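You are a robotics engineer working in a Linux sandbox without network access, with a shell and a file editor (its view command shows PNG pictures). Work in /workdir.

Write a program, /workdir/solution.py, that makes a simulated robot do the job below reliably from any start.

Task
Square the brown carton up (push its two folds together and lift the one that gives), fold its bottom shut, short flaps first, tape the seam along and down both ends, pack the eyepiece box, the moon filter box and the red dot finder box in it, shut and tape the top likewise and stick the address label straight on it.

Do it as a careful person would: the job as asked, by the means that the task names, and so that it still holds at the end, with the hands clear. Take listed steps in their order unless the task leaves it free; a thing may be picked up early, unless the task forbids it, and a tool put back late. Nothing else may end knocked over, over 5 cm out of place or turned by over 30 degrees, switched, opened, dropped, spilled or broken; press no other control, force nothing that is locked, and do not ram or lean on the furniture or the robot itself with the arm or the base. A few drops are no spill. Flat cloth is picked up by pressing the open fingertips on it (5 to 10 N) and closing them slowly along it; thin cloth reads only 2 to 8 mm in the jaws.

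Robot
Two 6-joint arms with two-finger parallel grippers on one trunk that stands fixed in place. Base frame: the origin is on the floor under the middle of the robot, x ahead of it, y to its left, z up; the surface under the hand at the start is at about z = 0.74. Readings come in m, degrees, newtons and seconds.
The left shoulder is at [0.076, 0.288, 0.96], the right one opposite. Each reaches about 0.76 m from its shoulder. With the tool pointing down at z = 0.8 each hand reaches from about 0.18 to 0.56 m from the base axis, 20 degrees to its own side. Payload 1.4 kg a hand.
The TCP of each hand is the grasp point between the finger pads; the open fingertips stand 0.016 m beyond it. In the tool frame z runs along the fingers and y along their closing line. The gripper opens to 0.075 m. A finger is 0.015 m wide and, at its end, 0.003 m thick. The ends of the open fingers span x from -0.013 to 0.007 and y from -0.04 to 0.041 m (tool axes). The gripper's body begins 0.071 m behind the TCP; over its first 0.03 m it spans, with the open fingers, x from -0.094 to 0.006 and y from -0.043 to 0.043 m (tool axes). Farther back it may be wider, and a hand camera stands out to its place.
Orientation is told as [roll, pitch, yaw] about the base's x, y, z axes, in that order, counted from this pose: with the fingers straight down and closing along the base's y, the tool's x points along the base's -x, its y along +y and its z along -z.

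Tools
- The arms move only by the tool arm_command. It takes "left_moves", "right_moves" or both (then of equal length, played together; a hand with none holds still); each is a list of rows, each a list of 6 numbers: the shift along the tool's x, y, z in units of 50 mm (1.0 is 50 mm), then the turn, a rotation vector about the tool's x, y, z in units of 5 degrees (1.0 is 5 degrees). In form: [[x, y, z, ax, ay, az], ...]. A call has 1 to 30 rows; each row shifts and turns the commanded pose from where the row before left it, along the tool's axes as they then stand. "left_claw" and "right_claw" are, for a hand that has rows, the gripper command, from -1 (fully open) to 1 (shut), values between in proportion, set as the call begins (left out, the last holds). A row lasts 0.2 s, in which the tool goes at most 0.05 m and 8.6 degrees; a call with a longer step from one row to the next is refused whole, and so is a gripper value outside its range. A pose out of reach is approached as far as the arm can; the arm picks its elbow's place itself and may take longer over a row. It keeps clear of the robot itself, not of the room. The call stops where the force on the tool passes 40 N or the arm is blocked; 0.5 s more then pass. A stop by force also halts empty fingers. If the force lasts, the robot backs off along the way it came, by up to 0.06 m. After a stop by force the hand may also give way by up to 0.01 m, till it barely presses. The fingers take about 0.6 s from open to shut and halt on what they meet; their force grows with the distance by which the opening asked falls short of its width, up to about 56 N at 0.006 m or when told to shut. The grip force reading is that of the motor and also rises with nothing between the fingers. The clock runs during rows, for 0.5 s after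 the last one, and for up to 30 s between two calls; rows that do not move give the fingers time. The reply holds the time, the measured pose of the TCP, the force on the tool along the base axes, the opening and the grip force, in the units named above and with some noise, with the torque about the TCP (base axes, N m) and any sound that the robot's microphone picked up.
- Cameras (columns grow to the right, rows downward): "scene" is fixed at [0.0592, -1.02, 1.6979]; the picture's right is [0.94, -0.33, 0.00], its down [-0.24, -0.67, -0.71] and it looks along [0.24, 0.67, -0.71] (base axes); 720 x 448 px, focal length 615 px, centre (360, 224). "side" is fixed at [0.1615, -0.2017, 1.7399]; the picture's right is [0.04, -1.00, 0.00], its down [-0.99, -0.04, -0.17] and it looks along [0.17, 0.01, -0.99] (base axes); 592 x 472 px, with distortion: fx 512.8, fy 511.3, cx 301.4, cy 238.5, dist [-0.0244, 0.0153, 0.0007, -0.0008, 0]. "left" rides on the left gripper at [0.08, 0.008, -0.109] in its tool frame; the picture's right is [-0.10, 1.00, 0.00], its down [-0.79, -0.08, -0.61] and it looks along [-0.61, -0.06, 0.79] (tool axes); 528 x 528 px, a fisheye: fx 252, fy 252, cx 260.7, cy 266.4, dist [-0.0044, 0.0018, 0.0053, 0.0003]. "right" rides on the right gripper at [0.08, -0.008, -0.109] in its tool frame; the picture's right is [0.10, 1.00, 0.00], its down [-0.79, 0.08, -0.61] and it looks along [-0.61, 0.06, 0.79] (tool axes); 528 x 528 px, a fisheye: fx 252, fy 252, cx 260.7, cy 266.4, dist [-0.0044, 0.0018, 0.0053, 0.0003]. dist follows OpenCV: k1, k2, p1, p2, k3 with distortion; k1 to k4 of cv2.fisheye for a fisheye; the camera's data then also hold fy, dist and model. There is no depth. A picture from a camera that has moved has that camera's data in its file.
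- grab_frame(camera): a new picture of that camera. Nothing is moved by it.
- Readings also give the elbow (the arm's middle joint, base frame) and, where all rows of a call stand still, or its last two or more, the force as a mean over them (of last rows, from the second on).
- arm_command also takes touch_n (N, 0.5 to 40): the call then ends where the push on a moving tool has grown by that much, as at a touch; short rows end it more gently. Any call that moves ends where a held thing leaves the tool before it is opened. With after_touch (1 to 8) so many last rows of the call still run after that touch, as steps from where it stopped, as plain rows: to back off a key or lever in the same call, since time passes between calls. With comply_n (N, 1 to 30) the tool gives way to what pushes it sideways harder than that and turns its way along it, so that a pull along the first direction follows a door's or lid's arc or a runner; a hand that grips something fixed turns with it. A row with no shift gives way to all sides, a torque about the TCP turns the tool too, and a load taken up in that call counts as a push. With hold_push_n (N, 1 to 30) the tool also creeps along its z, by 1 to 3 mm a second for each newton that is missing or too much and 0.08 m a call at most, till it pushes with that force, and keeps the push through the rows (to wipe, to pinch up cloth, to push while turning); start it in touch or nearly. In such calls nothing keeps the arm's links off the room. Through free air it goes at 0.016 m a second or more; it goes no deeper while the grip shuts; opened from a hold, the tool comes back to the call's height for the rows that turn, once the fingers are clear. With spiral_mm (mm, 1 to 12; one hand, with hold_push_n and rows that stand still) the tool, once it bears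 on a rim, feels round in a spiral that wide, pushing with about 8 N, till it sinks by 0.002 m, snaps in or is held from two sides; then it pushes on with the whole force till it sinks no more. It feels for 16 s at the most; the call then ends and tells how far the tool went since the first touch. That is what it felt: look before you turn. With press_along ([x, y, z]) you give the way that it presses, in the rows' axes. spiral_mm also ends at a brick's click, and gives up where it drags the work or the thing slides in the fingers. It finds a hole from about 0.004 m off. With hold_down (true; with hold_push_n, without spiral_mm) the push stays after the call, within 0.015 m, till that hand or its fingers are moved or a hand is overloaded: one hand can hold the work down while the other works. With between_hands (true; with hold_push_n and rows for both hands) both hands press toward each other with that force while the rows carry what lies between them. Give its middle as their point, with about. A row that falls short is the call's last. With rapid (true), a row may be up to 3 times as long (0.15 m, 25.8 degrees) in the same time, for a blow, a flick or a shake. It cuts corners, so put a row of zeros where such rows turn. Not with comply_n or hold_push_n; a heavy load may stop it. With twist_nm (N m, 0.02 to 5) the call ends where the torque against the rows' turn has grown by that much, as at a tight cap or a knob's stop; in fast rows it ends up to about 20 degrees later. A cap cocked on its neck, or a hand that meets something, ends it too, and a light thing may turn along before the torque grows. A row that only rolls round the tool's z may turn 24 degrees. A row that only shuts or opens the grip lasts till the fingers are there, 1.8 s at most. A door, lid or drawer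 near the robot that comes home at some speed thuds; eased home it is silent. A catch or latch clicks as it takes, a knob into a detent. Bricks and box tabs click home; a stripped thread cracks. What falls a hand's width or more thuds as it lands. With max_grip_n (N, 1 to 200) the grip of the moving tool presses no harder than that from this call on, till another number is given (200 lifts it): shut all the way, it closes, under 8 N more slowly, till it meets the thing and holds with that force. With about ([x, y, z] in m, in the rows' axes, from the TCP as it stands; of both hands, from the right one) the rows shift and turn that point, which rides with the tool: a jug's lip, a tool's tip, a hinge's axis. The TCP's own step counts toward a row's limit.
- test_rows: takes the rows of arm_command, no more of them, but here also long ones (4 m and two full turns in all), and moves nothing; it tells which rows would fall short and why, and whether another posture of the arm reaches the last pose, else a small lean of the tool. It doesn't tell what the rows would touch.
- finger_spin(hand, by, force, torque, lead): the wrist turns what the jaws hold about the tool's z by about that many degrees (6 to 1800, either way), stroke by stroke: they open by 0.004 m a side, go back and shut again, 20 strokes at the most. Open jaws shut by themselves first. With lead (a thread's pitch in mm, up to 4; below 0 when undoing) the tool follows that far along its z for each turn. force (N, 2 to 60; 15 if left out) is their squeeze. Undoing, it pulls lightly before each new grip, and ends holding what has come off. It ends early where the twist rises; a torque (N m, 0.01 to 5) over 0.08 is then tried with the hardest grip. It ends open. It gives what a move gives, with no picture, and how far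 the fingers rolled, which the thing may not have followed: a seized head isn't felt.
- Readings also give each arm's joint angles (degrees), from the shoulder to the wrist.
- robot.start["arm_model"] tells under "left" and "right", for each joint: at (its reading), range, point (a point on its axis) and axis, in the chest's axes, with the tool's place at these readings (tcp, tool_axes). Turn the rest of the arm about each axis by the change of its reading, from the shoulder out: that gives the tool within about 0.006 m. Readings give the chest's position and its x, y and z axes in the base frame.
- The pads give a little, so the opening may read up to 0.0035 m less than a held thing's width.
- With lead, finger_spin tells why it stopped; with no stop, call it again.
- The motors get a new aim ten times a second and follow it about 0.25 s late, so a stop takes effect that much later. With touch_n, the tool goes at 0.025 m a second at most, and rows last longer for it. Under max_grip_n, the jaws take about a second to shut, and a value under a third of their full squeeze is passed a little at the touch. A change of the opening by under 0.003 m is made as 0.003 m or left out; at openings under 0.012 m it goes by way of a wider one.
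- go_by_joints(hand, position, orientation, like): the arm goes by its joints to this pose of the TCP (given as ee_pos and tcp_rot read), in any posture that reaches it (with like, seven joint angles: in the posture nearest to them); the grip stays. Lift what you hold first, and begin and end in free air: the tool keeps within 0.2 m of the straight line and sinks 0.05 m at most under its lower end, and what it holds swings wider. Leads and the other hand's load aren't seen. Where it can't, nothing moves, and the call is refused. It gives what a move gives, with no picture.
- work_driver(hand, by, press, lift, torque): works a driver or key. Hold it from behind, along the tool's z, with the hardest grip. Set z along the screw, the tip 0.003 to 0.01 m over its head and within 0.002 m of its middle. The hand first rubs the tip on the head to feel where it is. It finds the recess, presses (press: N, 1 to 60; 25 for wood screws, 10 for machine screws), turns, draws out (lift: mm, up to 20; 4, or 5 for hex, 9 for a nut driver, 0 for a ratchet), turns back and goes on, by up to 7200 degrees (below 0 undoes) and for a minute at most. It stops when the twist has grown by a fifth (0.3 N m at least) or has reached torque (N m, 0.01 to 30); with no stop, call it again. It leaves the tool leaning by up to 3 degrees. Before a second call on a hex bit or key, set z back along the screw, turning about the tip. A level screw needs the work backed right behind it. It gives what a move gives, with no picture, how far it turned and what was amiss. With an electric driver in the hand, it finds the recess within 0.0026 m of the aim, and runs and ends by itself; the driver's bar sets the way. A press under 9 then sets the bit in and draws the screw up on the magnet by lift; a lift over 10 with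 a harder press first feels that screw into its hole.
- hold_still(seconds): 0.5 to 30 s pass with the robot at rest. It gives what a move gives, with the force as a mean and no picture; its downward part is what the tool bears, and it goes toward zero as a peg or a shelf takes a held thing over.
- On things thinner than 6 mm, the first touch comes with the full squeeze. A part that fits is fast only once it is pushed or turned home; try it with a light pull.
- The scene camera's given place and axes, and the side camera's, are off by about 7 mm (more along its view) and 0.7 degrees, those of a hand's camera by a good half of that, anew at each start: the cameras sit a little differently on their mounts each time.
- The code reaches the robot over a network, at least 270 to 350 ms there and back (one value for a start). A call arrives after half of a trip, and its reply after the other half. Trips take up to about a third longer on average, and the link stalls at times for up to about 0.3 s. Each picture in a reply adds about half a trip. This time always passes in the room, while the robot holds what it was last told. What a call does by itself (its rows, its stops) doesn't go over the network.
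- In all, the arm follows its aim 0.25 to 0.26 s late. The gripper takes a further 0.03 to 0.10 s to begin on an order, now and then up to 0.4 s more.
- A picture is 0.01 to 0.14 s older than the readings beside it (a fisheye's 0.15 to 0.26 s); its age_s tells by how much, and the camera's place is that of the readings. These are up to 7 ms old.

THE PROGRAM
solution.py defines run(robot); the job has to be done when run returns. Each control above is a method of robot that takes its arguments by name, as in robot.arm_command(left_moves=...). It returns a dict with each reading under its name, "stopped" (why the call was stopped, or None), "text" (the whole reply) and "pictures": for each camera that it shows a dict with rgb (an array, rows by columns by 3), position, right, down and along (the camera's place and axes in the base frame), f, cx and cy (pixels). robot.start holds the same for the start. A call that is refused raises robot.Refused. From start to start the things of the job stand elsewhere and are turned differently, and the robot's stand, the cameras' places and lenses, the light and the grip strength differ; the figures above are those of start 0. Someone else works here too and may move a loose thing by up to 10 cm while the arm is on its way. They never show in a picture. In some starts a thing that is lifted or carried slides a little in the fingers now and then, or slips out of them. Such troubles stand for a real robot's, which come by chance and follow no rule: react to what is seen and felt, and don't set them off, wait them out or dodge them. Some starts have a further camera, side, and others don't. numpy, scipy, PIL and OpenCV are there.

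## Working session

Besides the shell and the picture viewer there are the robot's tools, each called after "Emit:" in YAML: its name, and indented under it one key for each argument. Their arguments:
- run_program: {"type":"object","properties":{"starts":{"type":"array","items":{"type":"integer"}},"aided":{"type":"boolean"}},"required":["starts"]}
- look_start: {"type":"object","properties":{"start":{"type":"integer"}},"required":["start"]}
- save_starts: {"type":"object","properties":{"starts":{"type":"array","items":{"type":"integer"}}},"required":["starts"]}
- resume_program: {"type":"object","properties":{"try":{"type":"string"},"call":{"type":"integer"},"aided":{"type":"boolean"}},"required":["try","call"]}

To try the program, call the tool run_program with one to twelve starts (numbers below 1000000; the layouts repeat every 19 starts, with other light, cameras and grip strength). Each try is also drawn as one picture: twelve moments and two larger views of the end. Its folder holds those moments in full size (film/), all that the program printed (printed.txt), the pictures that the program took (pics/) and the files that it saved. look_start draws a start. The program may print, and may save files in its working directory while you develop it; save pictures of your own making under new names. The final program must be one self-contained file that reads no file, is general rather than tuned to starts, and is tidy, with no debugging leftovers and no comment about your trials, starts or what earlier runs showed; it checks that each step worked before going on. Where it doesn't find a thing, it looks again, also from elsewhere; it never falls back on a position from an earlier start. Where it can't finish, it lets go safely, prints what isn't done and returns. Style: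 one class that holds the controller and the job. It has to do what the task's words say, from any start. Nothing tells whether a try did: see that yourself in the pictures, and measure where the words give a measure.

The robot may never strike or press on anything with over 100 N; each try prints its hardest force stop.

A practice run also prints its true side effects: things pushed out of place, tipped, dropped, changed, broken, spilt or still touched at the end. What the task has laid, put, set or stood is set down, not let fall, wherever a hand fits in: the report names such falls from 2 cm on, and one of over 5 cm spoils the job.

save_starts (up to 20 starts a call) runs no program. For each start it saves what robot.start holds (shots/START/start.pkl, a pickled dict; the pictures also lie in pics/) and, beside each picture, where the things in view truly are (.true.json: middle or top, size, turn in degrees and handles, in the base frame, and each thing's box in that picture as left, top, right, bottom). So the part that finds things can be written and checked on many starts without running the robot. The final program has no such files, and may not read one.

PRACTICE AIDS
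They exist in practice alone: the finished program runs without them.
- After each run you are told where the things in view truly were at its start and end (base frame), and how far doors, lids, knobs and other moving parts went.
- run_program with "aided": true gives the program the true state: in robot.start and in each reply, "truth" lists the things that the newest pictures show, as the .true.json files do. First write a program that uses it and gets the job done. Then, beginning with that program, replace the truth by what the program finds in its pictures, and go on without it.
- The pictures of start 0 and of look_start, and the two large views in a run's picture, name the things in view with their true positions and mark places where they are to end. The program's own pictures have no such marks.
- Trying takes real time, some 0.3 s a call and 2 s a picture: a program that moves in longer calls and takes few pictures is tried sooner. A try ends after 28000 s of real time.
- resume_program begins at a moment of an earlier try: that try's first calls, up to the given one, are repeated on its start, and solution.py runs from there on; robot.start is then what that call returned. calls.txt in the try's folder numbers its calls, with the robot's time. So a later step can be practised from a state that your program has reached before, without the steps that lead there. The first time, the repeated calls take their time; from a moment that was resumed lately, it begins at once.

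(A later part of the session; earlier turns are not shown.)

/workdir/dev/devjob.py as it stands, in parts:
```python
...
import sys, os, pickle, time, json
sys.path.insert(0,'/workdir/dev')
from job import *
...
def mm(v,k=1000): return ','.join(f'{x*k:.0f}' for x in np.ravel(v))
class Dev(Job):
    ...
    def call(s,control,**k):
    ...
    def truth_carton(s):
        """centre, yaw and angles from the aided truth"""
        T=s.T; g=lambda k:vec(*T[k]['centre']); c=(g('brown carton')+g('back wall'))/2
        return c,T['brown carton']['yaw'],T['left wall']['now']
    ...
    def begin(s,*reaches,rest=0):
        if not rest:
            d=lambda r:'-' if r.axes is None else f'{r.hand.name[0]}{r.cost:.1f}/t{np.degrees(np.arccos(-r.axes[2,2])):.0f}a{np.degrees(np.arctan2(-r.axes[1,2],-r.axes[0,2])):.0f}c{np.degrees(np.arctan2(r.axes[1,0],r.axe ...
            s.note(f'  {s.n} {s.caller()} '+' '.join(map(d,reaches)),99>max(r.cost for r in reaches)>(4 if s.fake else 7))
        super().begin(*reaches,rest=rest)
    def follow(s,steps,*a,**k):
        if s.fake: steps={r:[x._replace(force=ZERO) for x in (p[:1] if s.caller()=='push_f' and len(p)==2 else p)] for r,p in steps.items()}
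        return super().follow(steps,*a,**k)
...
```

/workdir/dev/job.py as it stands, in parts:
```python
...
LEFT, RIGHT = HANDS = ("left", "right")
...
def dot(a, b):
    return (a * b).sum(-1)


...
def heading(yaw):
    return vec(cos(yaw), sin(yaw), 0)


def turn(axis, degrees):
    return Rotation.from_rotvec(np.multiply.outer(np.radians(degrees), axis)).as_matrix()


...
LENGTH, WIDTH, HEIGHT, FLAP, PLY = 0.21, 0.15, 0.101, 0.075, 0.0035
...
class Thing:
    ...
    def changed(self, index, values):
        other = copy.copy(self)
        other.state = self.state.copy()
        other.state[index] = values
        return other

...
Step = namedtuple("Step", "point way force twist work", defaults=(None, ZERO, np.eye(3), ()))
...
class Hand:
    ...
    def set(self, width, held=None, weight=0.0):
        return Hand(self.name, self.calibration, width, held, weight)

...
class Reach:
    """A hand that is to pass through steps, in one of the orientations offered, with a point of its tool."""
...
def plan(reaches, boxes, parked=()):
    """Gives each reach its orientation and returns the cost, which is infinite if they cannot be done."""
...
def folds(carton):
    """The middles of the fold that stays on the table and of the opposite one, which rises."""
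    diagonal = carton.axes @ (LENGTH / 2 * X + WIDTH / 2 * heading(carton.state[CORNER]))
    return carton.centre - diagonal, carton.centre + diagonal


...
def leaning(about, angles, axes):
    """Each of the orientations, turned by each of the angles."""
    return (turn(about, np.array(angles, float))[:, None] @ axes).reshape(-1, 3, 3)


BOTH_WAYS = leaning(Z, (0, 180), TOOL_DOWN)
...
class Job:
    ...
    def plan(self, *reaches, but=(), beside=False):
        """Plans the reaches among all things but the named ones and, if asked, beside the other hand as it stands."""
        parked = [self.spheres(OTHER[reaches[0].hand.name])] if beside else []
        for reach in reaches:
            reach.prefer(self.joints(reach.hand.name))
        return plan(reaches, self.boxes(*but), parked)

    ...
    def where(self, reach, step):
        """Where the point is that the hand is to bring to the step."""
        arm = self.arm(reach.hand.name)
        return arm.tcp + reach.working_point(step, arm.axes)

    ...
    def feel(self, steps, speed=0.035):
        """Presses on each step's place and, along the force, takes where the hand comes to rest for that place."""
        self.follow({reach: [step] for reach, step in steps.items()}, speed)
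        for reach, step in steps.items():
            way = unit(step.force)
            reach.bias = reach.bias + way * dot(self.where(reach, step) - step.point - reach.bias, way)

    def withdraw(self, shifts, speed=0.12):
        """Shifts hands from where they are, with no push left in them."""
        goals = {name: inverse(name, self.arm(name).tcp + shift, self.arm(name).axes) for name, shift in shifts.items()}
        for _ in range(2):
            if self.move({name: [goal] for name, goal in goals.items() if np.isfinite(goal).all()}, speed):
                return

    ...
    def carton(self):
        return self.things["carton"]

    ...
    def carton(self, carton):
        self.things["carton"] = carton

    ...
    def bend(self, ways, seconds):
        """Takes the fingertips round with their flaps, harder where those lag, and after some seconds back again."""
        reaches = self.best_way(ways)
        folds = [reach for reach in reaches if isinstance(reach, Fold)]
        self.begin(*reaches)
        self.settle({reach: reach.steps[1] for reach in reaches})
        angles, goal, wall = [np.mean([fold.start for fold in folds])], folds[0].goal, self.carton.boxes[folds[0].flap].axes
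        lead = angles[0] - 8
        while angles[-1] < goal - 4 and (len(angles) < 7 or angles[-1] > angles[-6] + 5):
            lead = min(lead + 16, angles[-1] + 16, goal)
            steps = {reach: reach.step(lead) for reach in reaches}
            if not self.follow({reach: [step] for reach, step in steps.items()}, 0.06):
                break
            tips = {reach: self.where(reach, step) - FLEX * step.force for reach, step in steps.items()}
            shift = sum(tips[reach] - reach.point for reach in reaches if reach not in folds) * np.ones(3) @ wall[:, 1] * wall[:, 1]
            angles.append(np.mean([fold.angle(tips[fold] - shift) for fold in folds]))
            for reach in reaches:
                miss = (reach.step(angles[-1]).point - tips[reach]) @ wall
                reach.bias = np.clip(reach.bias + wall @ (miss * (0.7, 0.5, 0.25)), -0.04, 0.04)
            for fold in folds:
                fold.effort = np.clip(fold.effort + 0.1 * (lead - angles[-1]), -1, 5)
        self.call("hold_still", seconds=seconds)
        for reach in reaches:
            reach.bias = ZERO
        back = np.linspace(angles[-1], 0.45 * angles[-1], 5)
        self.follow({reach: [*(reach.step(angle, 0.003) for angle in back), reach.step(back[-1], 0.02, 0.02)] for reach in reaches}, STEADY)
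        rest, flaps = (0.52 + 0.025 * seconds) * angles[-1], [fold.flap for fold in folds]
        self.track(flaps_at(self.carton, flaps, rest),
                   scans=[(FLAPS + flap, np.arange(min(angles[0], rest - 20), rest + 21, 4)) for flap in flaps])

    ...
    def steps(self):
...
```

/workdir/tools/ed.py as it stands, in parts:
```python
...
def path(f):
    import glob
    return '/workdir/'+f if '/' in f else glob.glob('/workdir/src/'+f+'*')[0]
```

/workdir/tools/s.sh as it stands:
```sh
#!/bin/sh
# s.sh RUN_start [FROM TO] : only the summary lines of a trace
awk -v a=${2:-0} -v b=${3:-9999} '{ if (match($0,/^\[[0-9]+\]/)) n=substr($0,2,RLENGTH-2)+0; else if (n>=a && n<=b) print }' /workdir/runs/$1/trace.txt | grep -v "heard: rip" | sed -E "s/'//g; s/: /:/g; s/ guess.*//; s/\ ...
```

Emit:
run_program:
  starts: [2,5,8,12,17]
  aided: true

```text
start 2: the program ran to its end; ended at 620 s after 248 calls; force stops 0; side effects: none; picture: runs/068_start2/film.png
truly, at the start (base frame, m): brown carton middle [0.363, -0.044, 0.742], turned -88.0 degrees; eyepiece box middle [0.427, 0.162, 0.771], turned 168.0 degrees; brown carton inside top [0.318, -0.045, 0.818], turned -88.0 degrees; moon filter box middle [0.358, 0.176, 0.761], turned 168.0 degrees; red dot finder box middle [0.29, 0.19, 0.769], turned 168.0 degrees; address label middle [0.543, 0.246, 0.815], turned -101.0 degrees; brown carton left wall middle [0.362, -0.014, 0.748], turned to 2.0 degrees (shut 90.0, open 0.0); brown carton left bottom flap middle [0.277, -0.016, 0.748], turned to 0.0 degrees (shut 90.0, open 0.0); brown carton front bottom flap middle [0.274, -0.047, 0.742], turned to 0.0 degrees (shut 90.0, open 0.0); goods board middle [0.358, 0.176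, 0.744], turned 168.0 degrees; brown carton back wall middle [0.367, -0.194, 0.751], turned to 178.0 degrees (shut 90.0, open 0.0); brown carton back bottom flap middle [0.278, -0.196, 0.751], turned to 0.0 degrees (shut 90.0, open 0.0); brown carton left top flap middle [0.447, -0.011, 0.748], turned to 0.0 degrees (shut 90.0, open 0.0); brown carton front top flap middle [0.452, -0.041, 0.742], turned to 0.0 degrees (shut 90.0, open 0.0); brown carton right wall middle [0.368, -0.224, 0.744], turned to 2.0 degrees (shut 90.0, open 0.0); brown carton right bottom flap middle [0.283, -0.226, 0.744], turned to -0.0 degrees (shut 90.0, open 0.0)
truly, at the end (base frame, m): brown carton middle [0.35, -0.095, 0.742], turned -102.0 degrees; eyepiece box middle [0.427, 0.162, 0.771], turned 168.0 degrees; brown carton inside top [0.306, -0.086, 0.818], turned -102.0 degrees; moon filter box middle [0.358, 0.176, 0.761], turned 168.0 degrees; red dot finder box middle [0.29, 0.19, 0.769], turned 168.0 degrees; address label middle [0.543, 0.246, 0.815], turned -101.0 degrees; brown carton left wall middle [0.356, -0.066, 0.748], turned to 2.0 degrees (shut 90.0, open 0.0); brown carton left top flap middle [0.439, -0.084, 0.748], turned to 0.1 degrees (shut 90.0, open 0.0); brown carton left bottom flap middle [0.273, -0.048, 0.748], turned to 0.1 degrees (shut 90.0, open 0.0); brown carton front top flap middle [0.437, -0.114, 0.742], turned to 0.1 degrees (shut 90.0, open 0.0); brown carton front bottom flap middle [0.263, -0.077, 0.742], turned to 0.1 degrees (shut 90.0, open 0.0); goods board middle [0.358, 0.176, 0.744], turned 168.0 degrees; brown carton back wall middle [0.318, -0.242, 0.751], turned to 178.0 degrees (shut 90.0, open 0.0); brown carton right wall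 middle [0.312, -0.272, 0.744], turned to 2.0 degrees (shut 90.0, open 0.0); brown carton back bottom flap middle [0.231, -0.223, 0.751], turned to 0.2 degrees (shut 90.0, open 0.0); brown carton back top flap middle [0.405, -0.261, 0.751], turned to 0.1 degrees (shut 90.0, open 0.0)
truly, parts that move: brown carton left wall turns from 90 (shut) to 0 (open) degrees: 2 at the start, 2 to 2 on the way, 2 at the end; brown carton left bottom flap turns from 90 (shut) to 0 (open) degrees: 0 at the start, 0 to 0.1 on the way, 0.1 at the end; brown carton front bottom flap turns from 90 (shut) to 0 (open) degrees: 0 at the start, 0 to 0.1 on the way, 0.1 at the end; brown carton back wall turns from 90 (shut) to 0 (open) degrees: 178 at the start, 178 to 178 on the way, 178 at the end; brown carton back bottom flap turns from 90 (shut) to 0 (open) degrees: 0 at the start, 0 to 0.2 on the way, 0.2 at the end; brown carton left top flap turns from 90 (shut) to 0 (open) degrees: 0 at the start, 0 to 0.1 on the way, 0.1 at the end; brown carton front top flap turns from 90 (shut) to 0 (open) degrees: 0 at the start, 0 to 0.1 on the way, 0.1 at the end; brown carton right wall turns from 90 (shut) to 0 (open) degrees: 2 at the start, 2 to 2 on the way, 2 at the end
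Trying to square the carton up: the carton could not be squared.
   at 70
Trying to square the carton up: the carton could not be squared.
   at 116
Trying to square the carton up: the carton could not be squared.
   at 162
Trying to square the carton up: the carton could not be squared.
   at 208
Trying to square the carton up: the carton could not be squared.
   at 247
UNFINISHED 1 square the carton up
stage 0 calls 248 cpu 212 wall 691

start 5: the program ran to its end; ended at 728 s after 370 calls; force stops 0; side effects: none; picture: runs/068_start5/film.png
truly, at the start (base frame, m): brown carton middle [0.406, -0.152, 0.742], turned -72.0 degrees; eyepiece box middle [0.453, 0.121, 0.771], turned 122.0 degrees; brown carton inside top [0.363, -0.166, 0.819], turned -72.0 degrees; moon filter box middle [0.416, 0.18, 0.761], turned 122.0 degrees; red dot finder box middle [0.379, 0.239, 0.769], turned 122.0 degrees; address label middle [0.59, 0.117, 0.815], turned -75.0 degrees; goods board middle [0.416, 0.18, 0.744], turned 122.0 degrees; brown carton left bottom flap middle [0.316, -0.15, 0.748], turned to 0.0 degrees (shut 90.0, open 0.0); brown carton front bottom flap middle [0.321, -0.179, 0.742], turned to -0.0 degrees (shut 90.0, open 0.0); brown carton left wall middle [0.396, -0.123, 0.748], turned to 2.0 degrees (shut 90.0, open 0.0); brown carton back bottom flap middle [0.368, -0.322, 0.751], turned to 0.0 degrees (shut 90.0, open 0.0); brown carton left top flap middle [0.477, -0.097, 0.748], turned to 0.0 degrees (shut 90.0, open 0.0); brown carton front top flap middle [0.49, -0.125, 0.742], turned to -0.0 degrees (shut 90.0, open 0.0); brown carton back wall middle [0.452, -0.295, 0.751], turned to 178.0 degrees (shut 90.0,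 open 0.0); brown carton right bottom flap middle [0.381, -0.349, 0.744], turned to -0.0 degrees (shut 90.0, open 0.0); label feeder middle [0.616, 0.123, 0.777], turned -75.0 degrees
truly, at the end (base frame, m): brown carton middle [0.387, -0.184, 0.866], turned -49.0 degrees; eyepiece box middle [0.453, 0.121, 0.771], turned 122.0 degrees; brown carton inside top [0.445, -0.134, 0.911], turned -49.0 degrees; moon filter box middle [0.416, 0.18, 0.761], turned 122.0 degrees; red dot finder box middle [0.379, 0.239, 0.769], turned 122.0 degrees; address label middle [0.59, 0.117, 0.815], turned -75.0 degrees; red tape gun middle [0.454, -0.51, 0.769], turned 72.0 degrees; yellow lead middle [0.613, -0.648, 0.743]; brown carton left bottom flap middle [0.4, -0.081, 0.913], turned to 90.0 degrees (shut 90.0, open 0.0); brown carton back bottom flap middle [0.473, -0.107, 0.917], turned to 90.3 degrees (shut 90.0, open 0.0); brown carton left wall middle [0.374, -0.052, 0.866], turned to 90.9 degrees (shut 90.0, open 0.0); brown carton back wall middle [0.501, -0.082, 0.866], turned to 89.1 degrees (shut 90.0, open 0.0); brown carton front bottom flap middle [0.416, -0.159, 0.917], turned to 90.3 degrees (shut 90.0, open 0.0); red lead middle [0.613, -0.773, 0.743]; brown carton right bottom flap middle [0.489, -0.185, 0.913], turned to 90.0 degrees (shut 90.0, open 0.0); yellow plug middle [0.727, -0.616, 0.747], turned -90.0 degrees
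truly, parts that move: brown carton left bottom flap turns from 90 (shut) to 0 (open) degrees: 0 at the start, 0 to 148.7 on the way, 90 at the end; brown carton front bottom flap turns from 90 (shut) to 0 (open) degrees: -0 at the start, -2.2 to 90.3 on the way, 90.3 at the end; brown carton left wall turns from 90 (shut) to 0 (open) degrees: 2 at the start, 2 to 135 on the way, 90.9 at the end; brown carton back bottom flap turns from 90 (shut) to 0 (open) degrees: 0 at the start, -6.4 to 90.3 on the way, 90.3 at the end; brown carton left top flap turns from 90 (shut) to 0 (open) degrees: 0 at the start, 0 to 0.8 on the way, 0.6 at the end; brown carton front top flap turns from 90 (shut) to 0 (open) degrees: -0 at the start, -0 to 2.4 on the way, 1 at the end; brown carton back wall turns from 90 (shut) to 0 (open) degrees: 178 at the start, 45 to 178 on the way, 89.1 at the end; brown carton right bottom flap turns from 90 (shut) to 0 (open) degrees: -0 at the start, -0 to 147.3 on the way, 90 at the end
Trying to tape the bottom: the tape does not run all the way.
   at 203
Trying to tape the bottom: the tape does not run all the way.
   at 253
Trying to tape the bottom: the tape did not get onto the top.
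   at 289
Trying to tape the bottom: the tape does not run all the way.
   at 353
Trying to tape the bottom: the gun is no longer where it was.
   at 369
UNFINISHED 5 tape the bottom
stage 4 calls 370 cpu 79 wall 776

start 8: the program ran to its end; ended at 621 s after 330 calls; force stops 0; side effects: none; picture: runs/068_start8/film.png
truly, at the start (base frame, m): brown carton middle [0.44, -0.17, 0.742], turned -90.0 degrees; eyepiece box middle [0.428, 0.209, 0.771], turned -180.0 degrees; brown carton inside top [0.395, -0.17, 0.818], turned -90.0 degrees; moon filter box middle [0.358, 0.209, 0.761], turned -180.0 degrees; red dot finder box middle [0.288, 0.209, 0.769], turned -180.0 degrees; address label middle [0.564, 0.11, 0.815], turned -90.0 degrees; goods board middle [0.358, 0.209, 0.744], turned -180.0 degrees; brown carton left bottom flap middle [0.355, -0.14, 0.748], turned to 0.0 degrees (shut 90.0, open 0.0); brown carton front bottom flap middle [0.351, -0.17, 0.742], turned to 0.0 degrees (shut 90.0, open 0.0); brown carton left wall middle [0.44, -0.14, 0.748], turned to 2.0 degrees (shut 90.0, open 0.0); brown carton back bottom flap middle [0.351, -0.32, 0.751], turned to 0.0 degrees (shut 90.0, open 0.0); label feeder middle [0.59, 0.11, 0.777], turned -90.0 degrees; brown carton left top flap middle [0.525, -0.14, 0.748], turned to 0.0 degrees (shut 90.0, open 0.0); brown carton right bottom flap middle [0.355, -0.35, 0.744], turned to -0.0 degrees (shut 90.0, open 0.0); brown carton back wall middle [0.44, -0.32, 0.751], turned to 178.0 degrees (shut 90.0, open 0.0); brown carton front top flap middle [0.529, -0.17, 0.742], turned to 0.0 degrees (shut 90.0, open 0.0)
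truly, at the end (base frame, m): brown carton middle [0.359, -0.169, 0.866], turned -50.0 degrees; eyepiece box middle [0.428, 0.209, 0.771], turned -180.0 degrees; brown carton inside top [0.418, -0.12, 0.911], turned -50.0 degrees; moon filter box middle [0.358, 0.209, 0.761], turned -180.0 degrees; red dot finder box middle [0.288, 0.209, 0.769], turned -180.0 degrees; address label middle [0.564, 0.11, 0.815], turned -90.0 degrees; brown carton left bottom flap middle [0.374, -0.066, 0.914], turned to 88.3 degrees (shut 90.0, open 0.0); brown carton back bottom flap middle [0.452, -0.089, 0.94], turned to 53.2 degrees (shut 90.0, open 0.0); red tape gun middle [0.399, -0.472, 0.769], turned 77.0 degrees; brown carton front bottom flap middle [0.383, -0.149, 0.94], turned to 53.3 degrees (shut 90.0, open 0.0); brown carton left wall middle [0.349, -0.037, 0.866], turned to 90.5 degrees (shut 90.0, open 0.0); brown carton back wall middle [0.476, -0.069, 0.866], turned to 89.5 degrees (shut 90.0, open 0.0); brown carton right bottom flap middle [0.461, -0.172, 0.914], turned to 88.4 degrees (shut 90.0, open 0.0); brown carton left top flap middle [0.349, -0.037, 0.782], turned to -0.0 degrees (shut 90.0, open 0.0); brown carton right wall middle [0.486, -0.201, 0.866], turned to 90.5 degrees (shut 90.0, open 0.0); brown carton back top flap middle [0.475, -0.069, 0.778], turned to 0.8 degrees (shut 90.0, open 0.0)
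truly, parts that move: brown carton left bottom flap turns from 90 (shut) to 0 (open) degrees: 0 at the start, 0 to 148.9 on the way, 88.3 at the end; brown carton front bottom flap turns from 90 (shut) to 0 (open) degrees: 0 at the start, -6.3 to 90.3 on the way, 53.3 at the end; brown carton left wall turns from 90 (shut) to 0 (open) degrees: 2 at the start, 2 to 135 on the way, 90.5 at the end; brown carton back bottom flap turns from 90 (shut) to 0 (open) degrees: 0 at the start, -5.2 to 90.3 on the way, 53.2 at the end; brown carton left top flap turns from 90 (shut) to 0 (open) degrees: 0 at the start, 0 to 0 on the way, -0 at the end; brown carton right bottom flap turns from 90 (shut) to 0 (open) degrees: -0 at the start, -0 to 148 on the way, 88.4 at the end; brown carton back wall turns from 90 (shut) to 0 (open) degrees: 178 at the start, 45 to 178 on the way, 89.5 at the end; brown carton front top flap turns from 90 (shut) to 0 (open) degrees: 0 at the start, -1.1 to 1.7 on the way, 0.7 at the end
Trying to tape the bottom: the tape did not get onto the top.
   at 205
Trying to tape the bottom: the tape did not get onto the top.
   at 243
Trying to tape the bottom: the carton was lost from sight.
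   at 274
Trying to tape the bottom: the gun is no longer where it was.
   at 292
Trying to tape the bottom: the tape did not get onto the top.
   at 321
UNFINISHED 5 tape the bottom
stage 4 calls 330 cpu 92 wall 640

start 12: the program ran to its end; ended at 1150 s after 576 calls; force stops 0; side effects: none; picture: runs/068_start12/film.png
truly, at the start (base frame, m): brown carton middle [0.366, -0.108, 0.742], turned -74.0 degrees; eyepiece box middle [0.433, 0.285, 0.771], turned -84.0 degrees; brown carton inside top [0.323, -0.12, 0.818], turned -74.0 degrees; moon filter box middle [0.441, 0.215, 0.761], turned -84.0 degrees; red dot finder box middle [0.449, 0.145, 0.769], turned -84.0 degrees; address label middle [0.587, 0.248, 0.815], turned -96.0 degrees; brown carton left bottom flap middle [0.276, -0.101, 0.748], turned to 0.0 degrees (shut 90.0, open 0.0); brown carton front bottom flap middle [0.28, -0.131, 0.742], turned to 0.0 degrees (shut 90.0, open 0.0); brown carton left wall middle [0.358, -0.079, 0.748], turned to 2.0 degrees (shut 90.0, open 0.0); brown carton left top flap middle [0.44, -0.056, 0.748], turned to 0.0 degrees (shut 90.0, open 0.0); brown carton back bottom flap middle [0.321, -0.276, 0.751], turned to 0.0 degrees (shut 90.0, open 0.0); brown carton front top flap middle [0.451, -0.084, 0.742], turned to 0.0 degrees (shut 90.0, open 0.0); brown carton back wall middle [0.406, -0.252, 0.751], turned to 178.0 degrees (shut 90.0, open 0.0); brown carton right bottom flap middle [0.332, -0.304, 0.744], turned to -0.0 degrees (shut 90.0, open 0.0); brown carton right wall middle [0.414, -0.281, 0.744], turned to 2.0 degrees (shut 90.0, open 0.0); brown carton back top flap middle [0.492, -0.228, 0.751], turned to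 0.0 degrees (shut 90.0, open 0.0)
truly, at the end (base frame, m): brown carton middle [0.439, -0.03, 0.792], turned -42.0 degrees; eyepiece box middle [0.359, -0.084, 0.768], turned -42.0 degrees; brown carton inside top [0.388, -0.087, 0.748], turned -42.0 degrees; moon filter box middle [0.372, -0.1, 0.801], turned -42.0 degrees; red dot finder box middle [0.4, -0.108, 0.766], turned -42.0 degrees; address label middle [0.402, -0.058, 0.845], turned -134.0 degrees; red tape gun middle [0.453, -0.406, 0.769], turned -1.0 degrees; brown carton back top flap middle [0.361, -0.115, 0.843], turned to 90.0 degrees (shut 90.0, open 0.0); brown carton right top flap middle [0.438, -0.132, 0.839], turned to 90.0 degrees (shut 90.0, open 0.0); brown carton back wall middle [0.335, -0.143, 0.792], turned to 89.7 degrees (shut 90.0, open 0.0); goods board middle [0.441, 0.215, 0.744], turned -84.0 degrees; brown carton right wall middle [0.467, -0.158, 0.792], turned to 90.3 degrees (shut 90.0, open 0.0); brown carton front top flap middle [0.414, -0.058, 0.843], turned to 90.3 degrees (shut 90.0, open 0.0); brown carton left top flap middle [0.336, -0.041, 0.839], turned to 90.0 degrees (shut 90.0, open 0.0); brown carton back bottom flap middle [0.361, -0.115, 0.742], turned to 90.0 degrees (shut 90.0, open 0.0); label feeder middle [0.613, 0.245, 0.777], turned -96.0 degrees
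truly, parts that move: brown carton left bottom flap turns from 90 (shut) to 0 (open) degrees: 0 at the start, 0 to 149.5 on the way, 89.7 at the end; brown carton front bottom flap turns from 90 (shut) to 0 (open) degrees: 0 at the start, -4 to 90.3 on the way, 90 at the end; brown carton left wall turns from 90 (shut) to 0 (open) degrees: 2 at the start, 2 to 135 on the way, 90.3 at the end; brown carton left top flap turns from 90 (shut) to 0 (open) degrees: 0 at the start, 0 to 148.7 on the way, 90 at the end; brown carton back bottom flap turns from 90 (shut) to 0 (open) degrees: 0 at the start, -5.7 to 90.3 on the way, 90 at the end; brown carton front top flap turns from 90 (shut) to 0 (open) degrees: 0 at the start, -3 to 90.3 on the way, 90.3 at the end; brown carton back wall turns from 90 (shut) to 0 (open) degrees: 178 at the start, 45 to 178 on the way, 89.7 at the end; brown carton right bottom flap turns from 90 (shut) to 0 (open) degrees: -0 at the start, -0 to 143 on the way, 89.7 at the end
Trying to tape the bottom: the tape does not run all the way.
   at 219
  label sc0.91 skew -1.7 at 10,-32,53 true skew -2.0 z845,846
stage 18 calls 576 cpu 144 wall 1142

start 17: the program ran to its end; ended at 915 s after 449 calls; force stops 1, the hardest at 40 N; side effects: none; picture: runs/068_start17/film.png
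truly, at the start (base frame, m): brown carton middle [0.39, -0.17, 0.742], turned -90.0 degrees; eyepiece box middle [0.393, 0.14, 0.771], turned -153.0 degrees; brown carton inside top [0.345, -0.17, 0.818], turned -90.0 degrees; moon filter box middle [0.331, 0.108, 0.761], turned -153.0 degrees; red dot finder box middle [0.269, 0.076, 0.769], turned -153.0 degrees; address label middle [0.514, 0.11, 0.815], turned -90.0 degrees; goods board middle [0.331, 0.108, 0.744], turned -153.0 degrees; brown carton front bottom flap middle [0.301, -0.17, 0.742], turned to 0.0 degrees (shut 90.0, open 0.0); brown carton left bottom flap middle [0.305, -0.14, 0.748], turned to 0.0 degrees (shut 90.0, open 0.0); brown carton back bottom flap middle [0.301, -0.32, 0.751], turned to 0.0 degrees (shut 90.0, open 0.0); brown carton left wall middle [0.39, -0.14, 0.748], turned to 2.0 degrees (shut 90.0, open 0.0); brown carton back wall middle [0.39, -0.32, 0.751], turned to 178.0 degrees (shut 90.0, open 0.0); label feeder middle [0.54, 0.11, 0.777], turned -90.0 degrees; brown carton right bottom flap middle [0.305, -0.35, 0.744], turned to -0.0 degrees (shut 90.0, open 0.0); brown carton right wall middle [0.39, -0.35, 0.744], turned to 2.0 degrees (shut 90.0, open 0.0); brown carton left top flap middle [0.475, -0.14, 0.748], turned to 0.0 degrees (shut 90.0, open 0.0)
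truly, at the end (base frame, m): brown carton middle [0.396, -0.225, 0.866], turned -40.0 degrees; eyepiece box middle [0.393, 0.14, 0.771], turned -153.0 degrees; brown carton inside top [0.445, -0.166, 0.911], turned -40.0 degrees; moon filter box middle [0.331, 0.108, 0.761], turned -153.0 degrees; red dot finder box middle [0.269, 0.076, 0.769], turned -153.0 degrees; address label middle [0.514, 0.11, 0.815], turned -90.0 degrees; brown carton left bottom flap middle [0.393, -0.124, 0.908], turned to 97.8 degrees (shut 90.0, open 0.0); brown carton front bottom flap middle [0.42, -0.196, 0.917], turned to 90.5 degrees (shut 90.0, open 0.0); brown carton left wall middle [0.364, -0.099, 0.866], turned to 88.7 degrees (shut 90.0, open 0.0); brown carton back bottom flap middle [0.472, -0.138, 0.917], turned to 90.4 degrees (shut 90.0, open 0.0); brown carton right bottom flap middle [0.5, -0.21, 0.912], turned to 92.5 degrees (shut 90.0, open 0.0); brown carton back wall middle [0.496, -0.109, 0.866], turned to 91.3 degrees (shut 90.0, open 0.0); brown carton right wall middle [0.529, -0.235, 0.866], turned to 88.7 degrees (shut 90.0, open 0.0); brown carton left top flap middle [0.364, -0.099, 0.782], turned to 0.0 degrees (shut 90.0, open 0.0); brown carton front top flap middle [0.396, -0.225, 0.778], turned to 1.0 degrees (shut 90.0, open 0.0); brown carton back top flap middle [0.496, -0.109, 0.778], turned to -0.2 degrees (shut 90.0, open 0.0)
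truly, parts that move: brown carton front bottom flap turns from 90 (shut) to 0 (open) degrees: 0 at the start, -3.4 to 90.7 on the way, 90.5 at the end; brown carton left bottom flap turns from 90 (shut) to 0 (open) degrees: 0 at the start, 0 to 163.9 on the way, 97.8 at the end; brown carton back bottom flap turns from 90 (shut) to 0 (open) degrees: 0 at the start, -6.6 to 90.5 on the way, 90.4 at the end; brown carton left wall turns from 90 (shut) to 0 (open) degrees: 2 at the start, 2 to 135 on the way, 88.7 at the end; brown carton back wall turns from 90 (shut) to 0 (open) degrees: 178 at the start, 45 to 178 on the way, 91.3 at the end; brown carton right bottom flap turns from 90 (shut) to 0 (open) degrees: -0 at the start, -0 to 146.4 on the way, 92.5 at the end; brown carton right wall turns from 90 (shut) to 0 (open) degrees: 2 at the start, 2 to 135 on the way, 88.7 at the end; brown carton left top flap turns from 90 (shut) to 0 (open) degrees: 0 at the start, 0 to 0 on the way, 0 at the end
Trying to stand it bottom up: the hands were stopped on their way.
   at 47
Trying to stand it bottom up: the hands were stopped on their way.
   at 57
Trying to tape the bottom: the tape does not run all the way.
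   at 246
Trying to tape the bottom: the tape does not run all the way.
   at 296
Trying to tape the bottom: the tape does not run all the way.
   at 346
Trying to tape the bottom: the tape does not run all the way.
   at 396
Trying to tape the bottom: the tape does not run all the way.
   at 448
UNFINISHED 5 tape the bottom
stage 4 calls 449 cpu 87 wall 974
```

```bash
cd /workdir && grep -E "^\[.*push_f|stopped|  [0-9]+ push_f" runs/068_start2/trace.txt | sed 's/ w0//g' | cut -c1-150 | sed -n 1,19p; for s in 5 8 12 17; do grep "^\[.*push_f" runs/068_start$s/trace.txt | sed -n 2p | sed 's/ w0//g' | cut -c1-160; done
```

```text
  32 push_f l5.0/t30a81c171 r1.6/t6a-99c171
[35] 93 push_f |l 358,50,748 e3,11,2 F0,5,4 |r 299,-307,755 e-10,-26,-0 F-3,-8,2 C=353,-58,742,-100,0
[36] 97 push_f |l 365,41,752 e28,88,-71 F4,25,-2 |r 302,-302,778 e-17,-96,-33 F-5,-25,1 C=358,-58,750,-101,3
[37] 99 push_f |l 365,51,749 e14,35,-18 F2,8,1 |r 302,-285,854 e-19,-55,-9 F-3,-13,1 C=359,-50,771,-101,16
[38] 102 push_f |l 365,54,748 e10,-1,6 F2,0,1 |r 299,-312,755 e3,-1,4 F-0,0,3 C=359,-54,742,-101,0
[39] 104 push_f |l 364,77,764 e-2,-1,-5 F2,-1,-1 |r 295,-332,775 e-3,3,-3 F-0,2,-1 
  50 push_f l6.9/t30a80c170 r2.5/t6a-100c170
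[53] 147 push_f |l 361,49,748 e3,12,2 F-1,4,3 |r 294,-306,756 e-12,-26,1 F-3,-7,2 C=355,-59,742,-101,0
[54] 151 push_f |l 365,48,749 e35,104,-83 F1,-1,0 |r 294,-317,777 e-26,-120,-40 F0,0,-1 C=358,-60,742,-102,0
     > stopped in row 16 (right hand): the arm was blocked; the commanded pose is now the measured one
[55] 154 push_f |l 359,1,779 e3,-12,10 F0,0,-0 |r 322,-223,868 e3,7,4 F-1,0,-1 C=355,-78,742,-102,0
[56] 157 push_f |l 362,39,753 e4,-14,10 F-0,-0,1 |r 301,-286,763 e9,24,11 F0,1,6 C=355,-79,745,-102,2
[57] 158 push_f |l 365,52,772 e2,-9,-2 F3,-2,-0 |r 303,-291,786 e2,15,-2 F-0,0,-1 C=355,-79,742,-103,0
  61 push_f l10.6/t30a70c167 r3.9/t6a-103c167
[64] 174 push_f |l 367,28,754 e3,-3,6 F1,0,0 |r 305,-275,765 e-2,10,2 F0,-2,-1 C=356,-81,745,-103,2
[65] 176 push_f |l 377,22,760 e2,-9,9 F-3,2,0 |r 297,-312,763 e11,22,2 F1,0,1 C=349,-96,745,-103,2
[66] 178 push_f |l 379,36,778 e-0,-7,-3 F0,-0,-2 |r 296,-317,782 e1,16,-5 F-1,1,0 C=349,-96,742,-103,0
  75 push_f l4.7/t30a71c168 r1.7/t6a-102c168
[78] 214 push_f |l 357,16,754 e2,-3,5 F0,1,-0 |r 298,-286,764 e-0,12,-0 F-0,-0,-1 C=351,-93,745,-103,2
[27] 82 push_f |l 406,-24,757 e25,106,-80 F2,25,0 |r 363,-369,781 e8,-112,-31 F-3,-26,2 C=406,-125,742,-97,0 W=11
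[34] 101 push_f |l 357,36,758 e-12,93,-82 F-4,27,-1 |r 369,-314,783 e25,-110,-34 F0,-27,2 C=369,-66,743,-89,0 W=10
[36] 100 push_f |l 377,43,758 e13,96,-68 F2,24,0 |r 337,-304,778 e-5,-102,-30 F-3,-25,2 C=373,-59,742,-97,0 W=11
[27] 60 push_f |l 355,-11,760 e10,100,-80 F1,27,-1 |r 313,-361,775 e18,-106,-28 F-3,-26,2 C=358,-115,742,-98,0 W=10
```

```bash
cd /workdir && cp solution.py dev/wrapper.py && echo "068_start2 32" > dev/resume.txt && cat > solution.py <<'E'
import sys; sys.path.insert(0,'/workdir/dev')
from devjob import *
def run(robot):
    j=Dev(robot); j.call('hold_still',seconds=.5)
    err=j.carton.centre-j.truth_carton()[0]; err[2]=0
    def trial(ll,lp,rl,rh=0):
        c,yaw,W=j.truth_carton(); j.carton=carton=j.carton.changed([0,1,3,6],(*(c+err)[:2],yaw,2))
        along,across=heading(yaw),heading(yaw+90); low,high=folds(carton)
        R=[]
        for name,lean,p,fold,way in((LEFT,ll,lp,low-PLY*Z,along),(RIGHT,rl,0,high-.008*Z,-along)):
            off=leaning(along,[p],turn(across,lean)@turn(Z,yaw+90)@BOTH_WAYS)
            R.append(Reach(j.hands[name].set(0),[Step(fold-.018*way+.025*Z,-Z),Step(fold-.018*way,-Z,-2.5*Z)],off,berth=.002))
        j.plan(*R,but=['carton']); j.begin(*R); j.feel({r:r.steps[1] for r in R}); L,Rr=R
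        z=[j.where(r,r.steps[1])[2] for r in R]
        if rh:
            st=Step(high+.012*along+(rh-.001)*Z,-along); b=Rr.bias[2]
            for _ in range(3):
                j.follow({Rr:[st]}); Rr.bias=Rr.bias+Z*.8*(st.point[2]+b-j.where(Rr,st)[2])
        hp=high+((rh-.001) if rh else -.007)*Z
        j.follow({L:[Step(low-PLY*Z-.005*along,-Z,3*along-2.5*Z)],Rr:[Step(hp-.03*along,-along)]})
        o=[]
        for r,pt,w in((L,low,along),(Rr,hp,-along)): r.bias=r.bias+along*dot(j.where(r,Step(pt,w))-pt,along)
        for F,up in((10,0),(13,.008),(16,.011),(19,.011),(22,.011),(25,.011)):
            j.follow({L:[Step(low,along,F*along-2*Z)],Rr:[Step(hp+up*Z,-along,-F*along+(.4+F*up/.36)*Z)]},.06,rest=2)
            W=j.truth_carton()[2]; o.append(f'{W:.1f}/{j.T["brown carton"]["centre"][2]*1000-742:.0f}')
            if W>3.2: break
        j.follow({L:[Step(low,along)],Rr:[Step(hp,-along)]},.08)
        j.withdraw({LEFT: 0.025 * Z - 0.02 * along, RIGHT: 0.025 * Z + 0.02 * along})
        print(ll,lp,rl,rh,'z',mm(z),' '.join(o),'after',j.truth_carton()[2],mm(j.truth_carton()[0][:2]))
        return j.truth_carton()[2]
    for a in((-30,0,6),(-22,0,6),(-40,0,6),(-30,-5,6),(-30,5,6),(-30,0,-3),(-30,0,14),(-30,0,32,.001),(-24,0,32,.002),(-14,0,6)):
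        try:
            if trial(*a)>2.7: break
        except Unfinished as e: print(a,e)
E
```

```text
(no output)
```

Emit:
resume_program:
  try: "068_start2"
  call: 32
  aided: true

```text
start 2: the program ran to its end; ended at 200 s after 64 calls; force stops 0; side effects: parcel board was pushed out of place; picture: runs/069_start2/film.png
truly, at the start (base frame, m): brown carton middle [0.363, -0.044, 0.742], turned -88.0 degrees; eyepiece box middle [0.427, 0.162, 0.771], turned 168.0 degrees; brown carton inside top [0.318, -0.045, 0.818], turned -88.0 degrees; moon filter box middle [0.358, 0.176, 0.761], turned 168.0 degrees; red dot finder box middle [0.29, 0.19, 0.769], turned 168.0 degrees; address label middle [0.543, 0.246, 0.815], turned -101.0 degrees; brown carton left wall middle [0.362, -0.014, 0.748], turned to 2.0 degrees (shut 90.0, open 0.0); brown carton left bottom flap middle [0.277, -0.016, 0.748], turned to 0.0 degrees (shut 90.0, open 0.0); brown carton front bottom flap middle [0.274, -0.047, 0.742], turned to 0.0 degrees (shut 90.0, open 0.0); goods board middle [0.358, 0.176, 0.744], turned 168.0 degrees; brown carton back wall middle [0.367, -0.194, 0.751], turned to 178.0 degrees (shut 90.0, open 0.0); brown carton back bottom flap middle [0.278, -0.196, 0.751], turned to 0.0 degrees (shut 90.0, open 0.0); brown carton left top flap middle [0.447, -0.011, 0.748], turned to 0.0 degrees (shut 90.0, open 0.0); brown carton front top flap middle [0.452, -0.041, 0.742], turned to 0.0 degrees (shut 90.0, open 0.0); brown carton right wall middle [0.368, -0.224, 0.744], turned to 2.0 degrees (shut 90.0, open 0.0); brown carton right bottom flap middle [0.283, -0.226, 0.744], turned to -0.0 degrees (shut 90.0, open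 0.0)
truly, at the end (base frame, m): brown carton middle [0.401, 0.064, 0.742], turned -101.0 degrees; eyepiece box middle [0.434, 0.227, 0.771], turned 170.0 degrees; brown carton inside top [0.357, 0.072, 0.818], turned -101.0 degrees; moon filter box middle [0.365, 0.237, 0.761], turned 171.0 degrees; red dot finder box middle [0.296, 0.247, 0.769], turned 171.0 degrees; address label middle [0.543, 0.246, 0.815], turned -101.0 degrees; brown carton left wall middle [0.407, 0.093, 0.748], turned to 2.0 degrees (shut 90.0, open 0.0); brown carton left bottom flap middle [0.323, 0.11, 0.748], turned to -0.1 degrees (shut 90.0, open 0.0); brown carton left top flap middle [0.49, 0.077, 0.748], turned to 0.1 degrees (shut 90.0, open 0.0); brown carton front bottom flap middle [0.314, 0.081, 0.742], turned to 0.5 degrees (shut 90.0, open 0.0); brown carton front top flap middle [0.488, 0.047, 0.742], turned to 0.1 degrees (shut 90.0, open 0.0); goods board middle [0.366, 0.238, 0.744], turned 171.0 degrees; brown carton back wall middle [0.372, -0.083, 0.751], turned to 178.0 degrees (shut 90.0, open 0.0); red tape gun middle [0.39, -0.428, 0.769], turned -5.0 degrees; brown carton right wall middle [0.366, -0.113, 0.744], turned to 2.0 degrees (shut 90.0, open 0.0); brown carton back bottom flap middle [0.285, -0.066, 0.751], turned to 0.2 degrees (shut 90.0, open 0.0)
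truly, parts that move: brown carton left wall turns from 90 (shut) to 0 (open) degrees: 2 at the start, 2 to 7.9 on the way, 2 at the end; brown carton left bottom flap turns from 90 (shut) to 0 (open) degrees: 0 at the start, -0.2 to 0 on the way, -0.1 at the end; brown carton front bottom flap turns from 90 (shut) to 0 (open) degrees: 0 at the start, 0 to 0.6 on the way, 0.5 at the end; brown carton back wall turns from 90 (shut) to 0 (open) degrees: 178 at the start, 172.1 to 178 on the way, 178 at the end; brown carton back bottom flap turns from 90 (shut) to 0 (open) degrees: 0 at the start, 0 to 0.2 on the way, 0.2 at the end; brown carton left top flap turns from 90 (shut) to 0 (open) degrees: 0 at the start, 0 to 0.1 on the way, 0.1 at the end; brown carton front top flap turns from 90 (shut) to 0 (open) degrees: 0 at the start, 0 to 0.1 on the way, 0.1 at the end; brown carton right wall turns from 90 (shut) to 0 (open) degrees: 2 at the start, 2 to 7.9 on the way, 2 at the end
-30 0 6 0 z 734,739 2.0/1 2.0/3 2.0/4 2.0/4 2.0/5 7.9/0 after 2.0 340,-138
-22 0 6 0 z 734,739 2.0/1 2.0/3 2.0/4 2.0/5 2.0/5 2.0/5 after 2.0 340,-132
(-40, 0, 6) the hands cannot get at the work
-30 -5 6 0 z 735,739 2.0/0 2.0/2 2.0/3 2.0/3 2.1/4 7.3/0 after 2.0 347,-126
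-30 5 6 0 z 733,739 2.0/0 2.0/2 2.0/3 2.0/3 7.2/0 after 2.0 353,-118
-30 0 -3 0 z 736,739 2.0/1 2.0/3 2.0/4 7.1/0 after 2.0 357,-111
-30 0 14 0 z 742,739 2.0/0 2.0/4 2.0/7 2.0/9 2.0/11 2.1/13 after 2.0 386,-10
(-30, 0, 32, 0.001) the hands cannot get at the work
(-24, 0, 32, 0.002) the hands cannot get at the work
(-14, 0, 6) the hands cannot get at the work
```

```bash
cd /workdir && python - <<'E'
s=open('solution.py').read()
s=s.replace("    def trial(","    low0=folds(j.carton)[0]-.012*Y\n    def trial(")
s=s.replace("j.follow({L:[Step(low,along)],Rr:[Step(hp,-along)]},.08)","d=along*dot(low0-low,along); L.bias=L.bias*Z; Rr.bias=Rr.bias*Z; j.follow({L:[Step(low+d-PLY*Z,along)],Rr:[Step(hp+d+.012*along,-along)]},.08)")
s=s.replace("((10,0),(13,.008),(16,.011),(19,.011),(22,.011),(25,.011))","((10,0),(12,.008),(14,.011),(16,.011),(18,.011),(20,.011),(22,.011),(25,.011))")
s=s[:s.index("    for a in((")]+'''    for a in((-30,0,-3),(-30,0,-10),(-30,0,-17),(-35,0,-6),(-25,0,-6),(-20,0,-6),(-30,-6,-6),(-30,6,-6),(-30,12,-6),(-30,0,1),(-30,0,32,.001)):
        try:
            if trial(*a)>2.7: break
        except Unfinished as e: print(a,e)
'''
open('solution.py','w').write(s)
E
```

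```text
(no output)
```

Emit:
resume_program:
  try: "068_start2"
  call: 32
  aided: true

```text
start 2: the program ran to its end; ended at 303 s after 127 calls; force stops 0; side effects: none; picture: runs/070_start2/film.png
truly, at the start (base frame, m): brown carton middle [0.363, -0.044, 0.742], turned -88.0 degrees; eyepiece box middle [0.427, 0.162, 0.771], turned 168.0 degrees; brown carton inside top [0.318, -0.045, 0.818], turned -88.0 degrees; moon filter box middle [0.358, 0.176, 0.761], turned 168.0 degrees; red dot finder box middle [0.29, 0.19, 0.769], turned 168.0 degrees; address label middle [0.543, 0.246, 0.815], turned -101.0 degrees; brown carton left wall middle [0.362, -0.014, 0.748], turned to 2.0 degrees (shut 90.0, open 0.0); brown carton left bottom flap middle [0.277, -0.016, 0.748], turned to 0.0 degrees (shut 90.0, open 0.0); brown carton front bottom flap middle [0.274, -0.047, 0.742], turned to 0.0 degrees (shut 90.0, open 0.0); goods board middle [0.358, 0.176, 0.744], turned 168.0 degrees; brown carton back wall middle [0.367, -0.194, 0.751], turned to 178.0 degrees (shut 90.0, open 0.0); brown carton back bottom flap middle [0.278, -0.196, 0.751], turned to 0.0 degrees (shut 90.0, open 0.0); brown carton left top flap middle [0.447, -0.011, 0.748], turned to 0.0 degrees (shut 90.0, open 0.0); brown carton front top flap middle [0.452, -0.041, 0.742], turned to 0.0 degrees (shut 90.0, open 0.0); brown carton right wall middle [0.368, -0.224, 0.744], turned to 2.0 degrees (shut 90.0, open 0.0); brown carton right bottom flap middle [0.283, -0.226, 0.744], turned to -0.0 degrees (shut 90.0, open 0.0)
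truly, at the end (base frame, m): brown carton middle [0.39, -0.093, 0.742], turned -107.0 degrees; eyepiece box middle [0.427, 0.162, 0.771], turned 168.0 degrees; brown carton inside top [0.348, -0.08, 0.818], turned -107.0 degrees; moon filter box middle [0.358, 0.176, 0.761], turned 168.0 degrees; red dot finder box middle [0.29, 0.19, 0.769], turned 168.0 degrees; address label middle [0.543, 0.246, 0.815], turned -101.0 degrees; brown carton left wall middle [0.399, -0.064, 0.748], turned to 2.0 degrees (shut 90.0, open 0.0); red tape gun middle [0.39, -0.429, 0.769], turned -6.0 degrees; brown carton left bottom flap middle [0.318, -0.039, 0.748], turned to 0.0 degrees (shut 90.0, open 0.0); brown carton right wall middle [0.337, -0.265, 0.744], turned to 2.0 degrees (shut 90.0, open 0.0); brown carton left top flap middle [0.48, -0.09, 0.748], turned to 0.0 degrees (shut 90.0, open 0.0); goods board middle [0.358, 0.176, 0.744], turned 168.0 degrees; brown carton right bottom flap middle [0.256, -0.24, 0.744], turned to 0.1 degrees (shut 90.0, open 0.0); brown carton front bottom flap middle [0.306, -0.067, 0.742], turned to 0.4 degrees (shut 90.0, open 0.0); brown carton back wall middle [0.346, -0.236, 0.751], turned to 178.0 degrees (shut 90.0, open 0.0); brown carton front top flap middle [0.475, -0.119, 0.742], turned to 0.1 degrees (shut 90.0, open 0.0)
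truly, parts that move: brown carton left wall turns from 90 (shut) to 0 (open) degrees: 2 at the start, 2 to 8.9 on the way, 2 at the end; brown carton left bottom flap turns from 90 (shut) to 0 (open) degrees: 0 at the start, 0 to 0 on the way, 0 at the end; brown carton front bottom flap turns from 90 (shut) to 0 (open) degrees: 0 at the start, 0 to 0.4 on the way, 0.4 at the end; brown carton back wall turns from 90 (shut) to 0 (open) degrees: 178 at the start, 171.1 to 178 on the way, 178 at the end; brown carton back bottom flap turns from 90 (shut) to 0 (open) degrees: 0 at the start, 0 to 0.1 on the way, 0.1 at the end; brown carton left top flap turns from 90 (shut) to 0 (open) degrees: 0 at the start, 0 to 0 on the way, 0 at the end; brown carton front top flap turns from 90 (shut) to 0 (open) degrees: 0 at the start, 0 to 0.1 on the way, 0.1 at the end; brown carton right wall turns from 90 (shut) to 0 (open) degrees: 2 at the start, 2 to 8.9 on the way, 2 at the end
-30 0 -3 0 z 733,739 2.0/0 2.0/2 2.0/3 2.0/4 2.0/4 2.0/4 7.1/0 after 2.0 340,-152
-30 0 -10 0 z 733,739 2.0/0 2.0/2 2.0/3 6.6/0 after 2.0 344,-154
-30 0 -17 0 z 734,739 2.0/0 2.0/2 2.0/3 2.0/3 2.0/3 2.0/3 2.0/4 7.0/0 after 2.0 348,-154
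-35 0 -6 0 z 733,739 2.0/0 2.0/2 2.0/3 2.0/4 2.0/4 2.0/4 2.0/4 7.0/0 after 2.0 352,-156
-25 0 -6 0 z 734,739 2.0/0 2.0/2 2.0/3 2.0/4 2.0/4 2.0/4 7.0/0 after 2.0 355,-159
-20 0 -6 0 z 733,739 2.0/0 2.0/2 2.0/3 2.0/3 2.0/3 2.0/3 2.0/4 7.2/0 after 2.0 356,-160
-30 -6 -6 0 z 732,739 2.0/0 2.0/2 2.0/3 2.0/3 6.8/0 after 2.0 360,-160
-30 6 -6 0 z 732,739 2.0/0 2.0/2 2.0/3 2.0/3 6.7/0 after 2.0 364,-162
-30 12 -6 0 z 732,739 2.0/0 2.0/2 2.0/3 2.0/4 7.1/0 after 2.0 370,-163
-30 0 1 0 z 732,739 2.0/0 2.0/2 2.0/3 2.0/4 2.0/4 2.0/4 2.0/4 7.4/0 after 2.0 372,-164
-30 0 32 0.001 z 730,744 2.0/1 2.7/3 8.9/0 after 2.0 368,-164
```

```bash
cd /workdir && tools/s.sh 068_start2 39 125 | grep track | head -9; for s in 5 8 12 17; do echo; grep -E "edge|taped|stayed F|snap" runs/068_start$s/trace.txt | cut -c1-100 | head -12; done
```

```text
 track 43 sc59 at 339,-127,747 y-100 err -6,1,0 y0.9 W3/2 fl 0,0,0,0 {}
 track 50 sc58 at 329,-149,747 y-100 err -6,0,0 y0.5 W3/2 fl 0,0,0,0 {}
 track 61 sc52 at 335,-155,746 y-103 err -3,-3,-0 y0.2 W2/2 fl 0,0,0,0 {}
 track 70 sc55 at 327,-168,746 y-102 err -6,1,-0 y0.9 W2/2 fl 0,0,0,0 {}
 track 75 sc56 at 327,-167,746 y-102 err -6,2,-0 y0.7 W2/2 fl 0,0,0,0 {}
 track 84 sc58 at 311,-181,748 y-96 err -5,-3,1 y1.9 W3/2 fl 0,0,0,0 {}
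 track 91 sc56 at 305,-155,748 y-97 err -5,-3,1 y1.6 W3/2 fl 0,0,0,0 {}
 track 100 sc57 at 306,-182,746 y-97 err -3,-2,-0 y0.6 W2/2 fl 0,0,0,0 {}
 track 107 sc53 at 324,-150,746 y-98 err -6,-0,-0 y1.4 W2/2 fl 0,0,0,0 {}

  edge 179 miss 52,11,10 bias -1,2,4
     > heard: snap, rip, rip, rip, rip
  edge 188 miss 3,2,-0 bias -1,2,4
     > heard: snap
  taped 12,52,73,64,64,65,65,5,6,6,5,0,2
  edge 229 miss 55,9,9 bias 1,2,7
     > heard: snap, rip, rip, rip, rip
  edge 238 miss 5,-0,0 bias 1,2,7
     > heard: snap
  taped 7,51,73,65,61,68,63,10,9,6,6,3,3
  edge 287 miss -15,7,-4 bias -1,3,29
     > heard: snap

  edge 203 miss 33,8,8 bias 0,1,-1
  edge 241 miss 14,2,3 bias 3,1,-1
  stayed False 292 gun sc38 at 407,-472,769 y76 err 2,1,0 y0.9
  edge 319 miss 38,10,7 bias 3,1,-2

  edge 193 miss 37,4,1 bias -0,-2,-3
  edge 203 miss 3,-1,-8 bias -0,-2,-3
     > heard: snap
  taped 83,81,80,72,68,64,55,10,1,12,56,60,61
  edge 249 miss 32,5,2 bias -0,0,-2
     > heard: snap, rip
  edge 258 miss 2,2,-6 bias -0,0,-2
     > heard: snap
  taped 79,84,82,75,67,64,56,15,17,18,62,55,59
     > heard: rip, snap, rip
     > heard: snap, rip, rip
  edge 491 miss 54,12,6 bias 0,1,3

  edge 222 miss 49,10,5 bias 0,1,2
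     > heard: snap, rip
  edge 231 miss 4,1,-4 bias 0,1,2
     > heard: snap
  taped 0,76,79,82,80,75,62,0,0,0,59,60,63
  edge 271 miss 21,4,7 bias 3,1,1
     > heard: snap, rip, rip, rip, rip
  edge 280 miss 6,0,-3 bias 3,1,1
     > heard: snap
  taped 0,73,77,80,83,76,66,0,0,0,66,69,67
  edge 321 miss 43,8,4 bias -3,-0,1
     > heard: snap, rip
```

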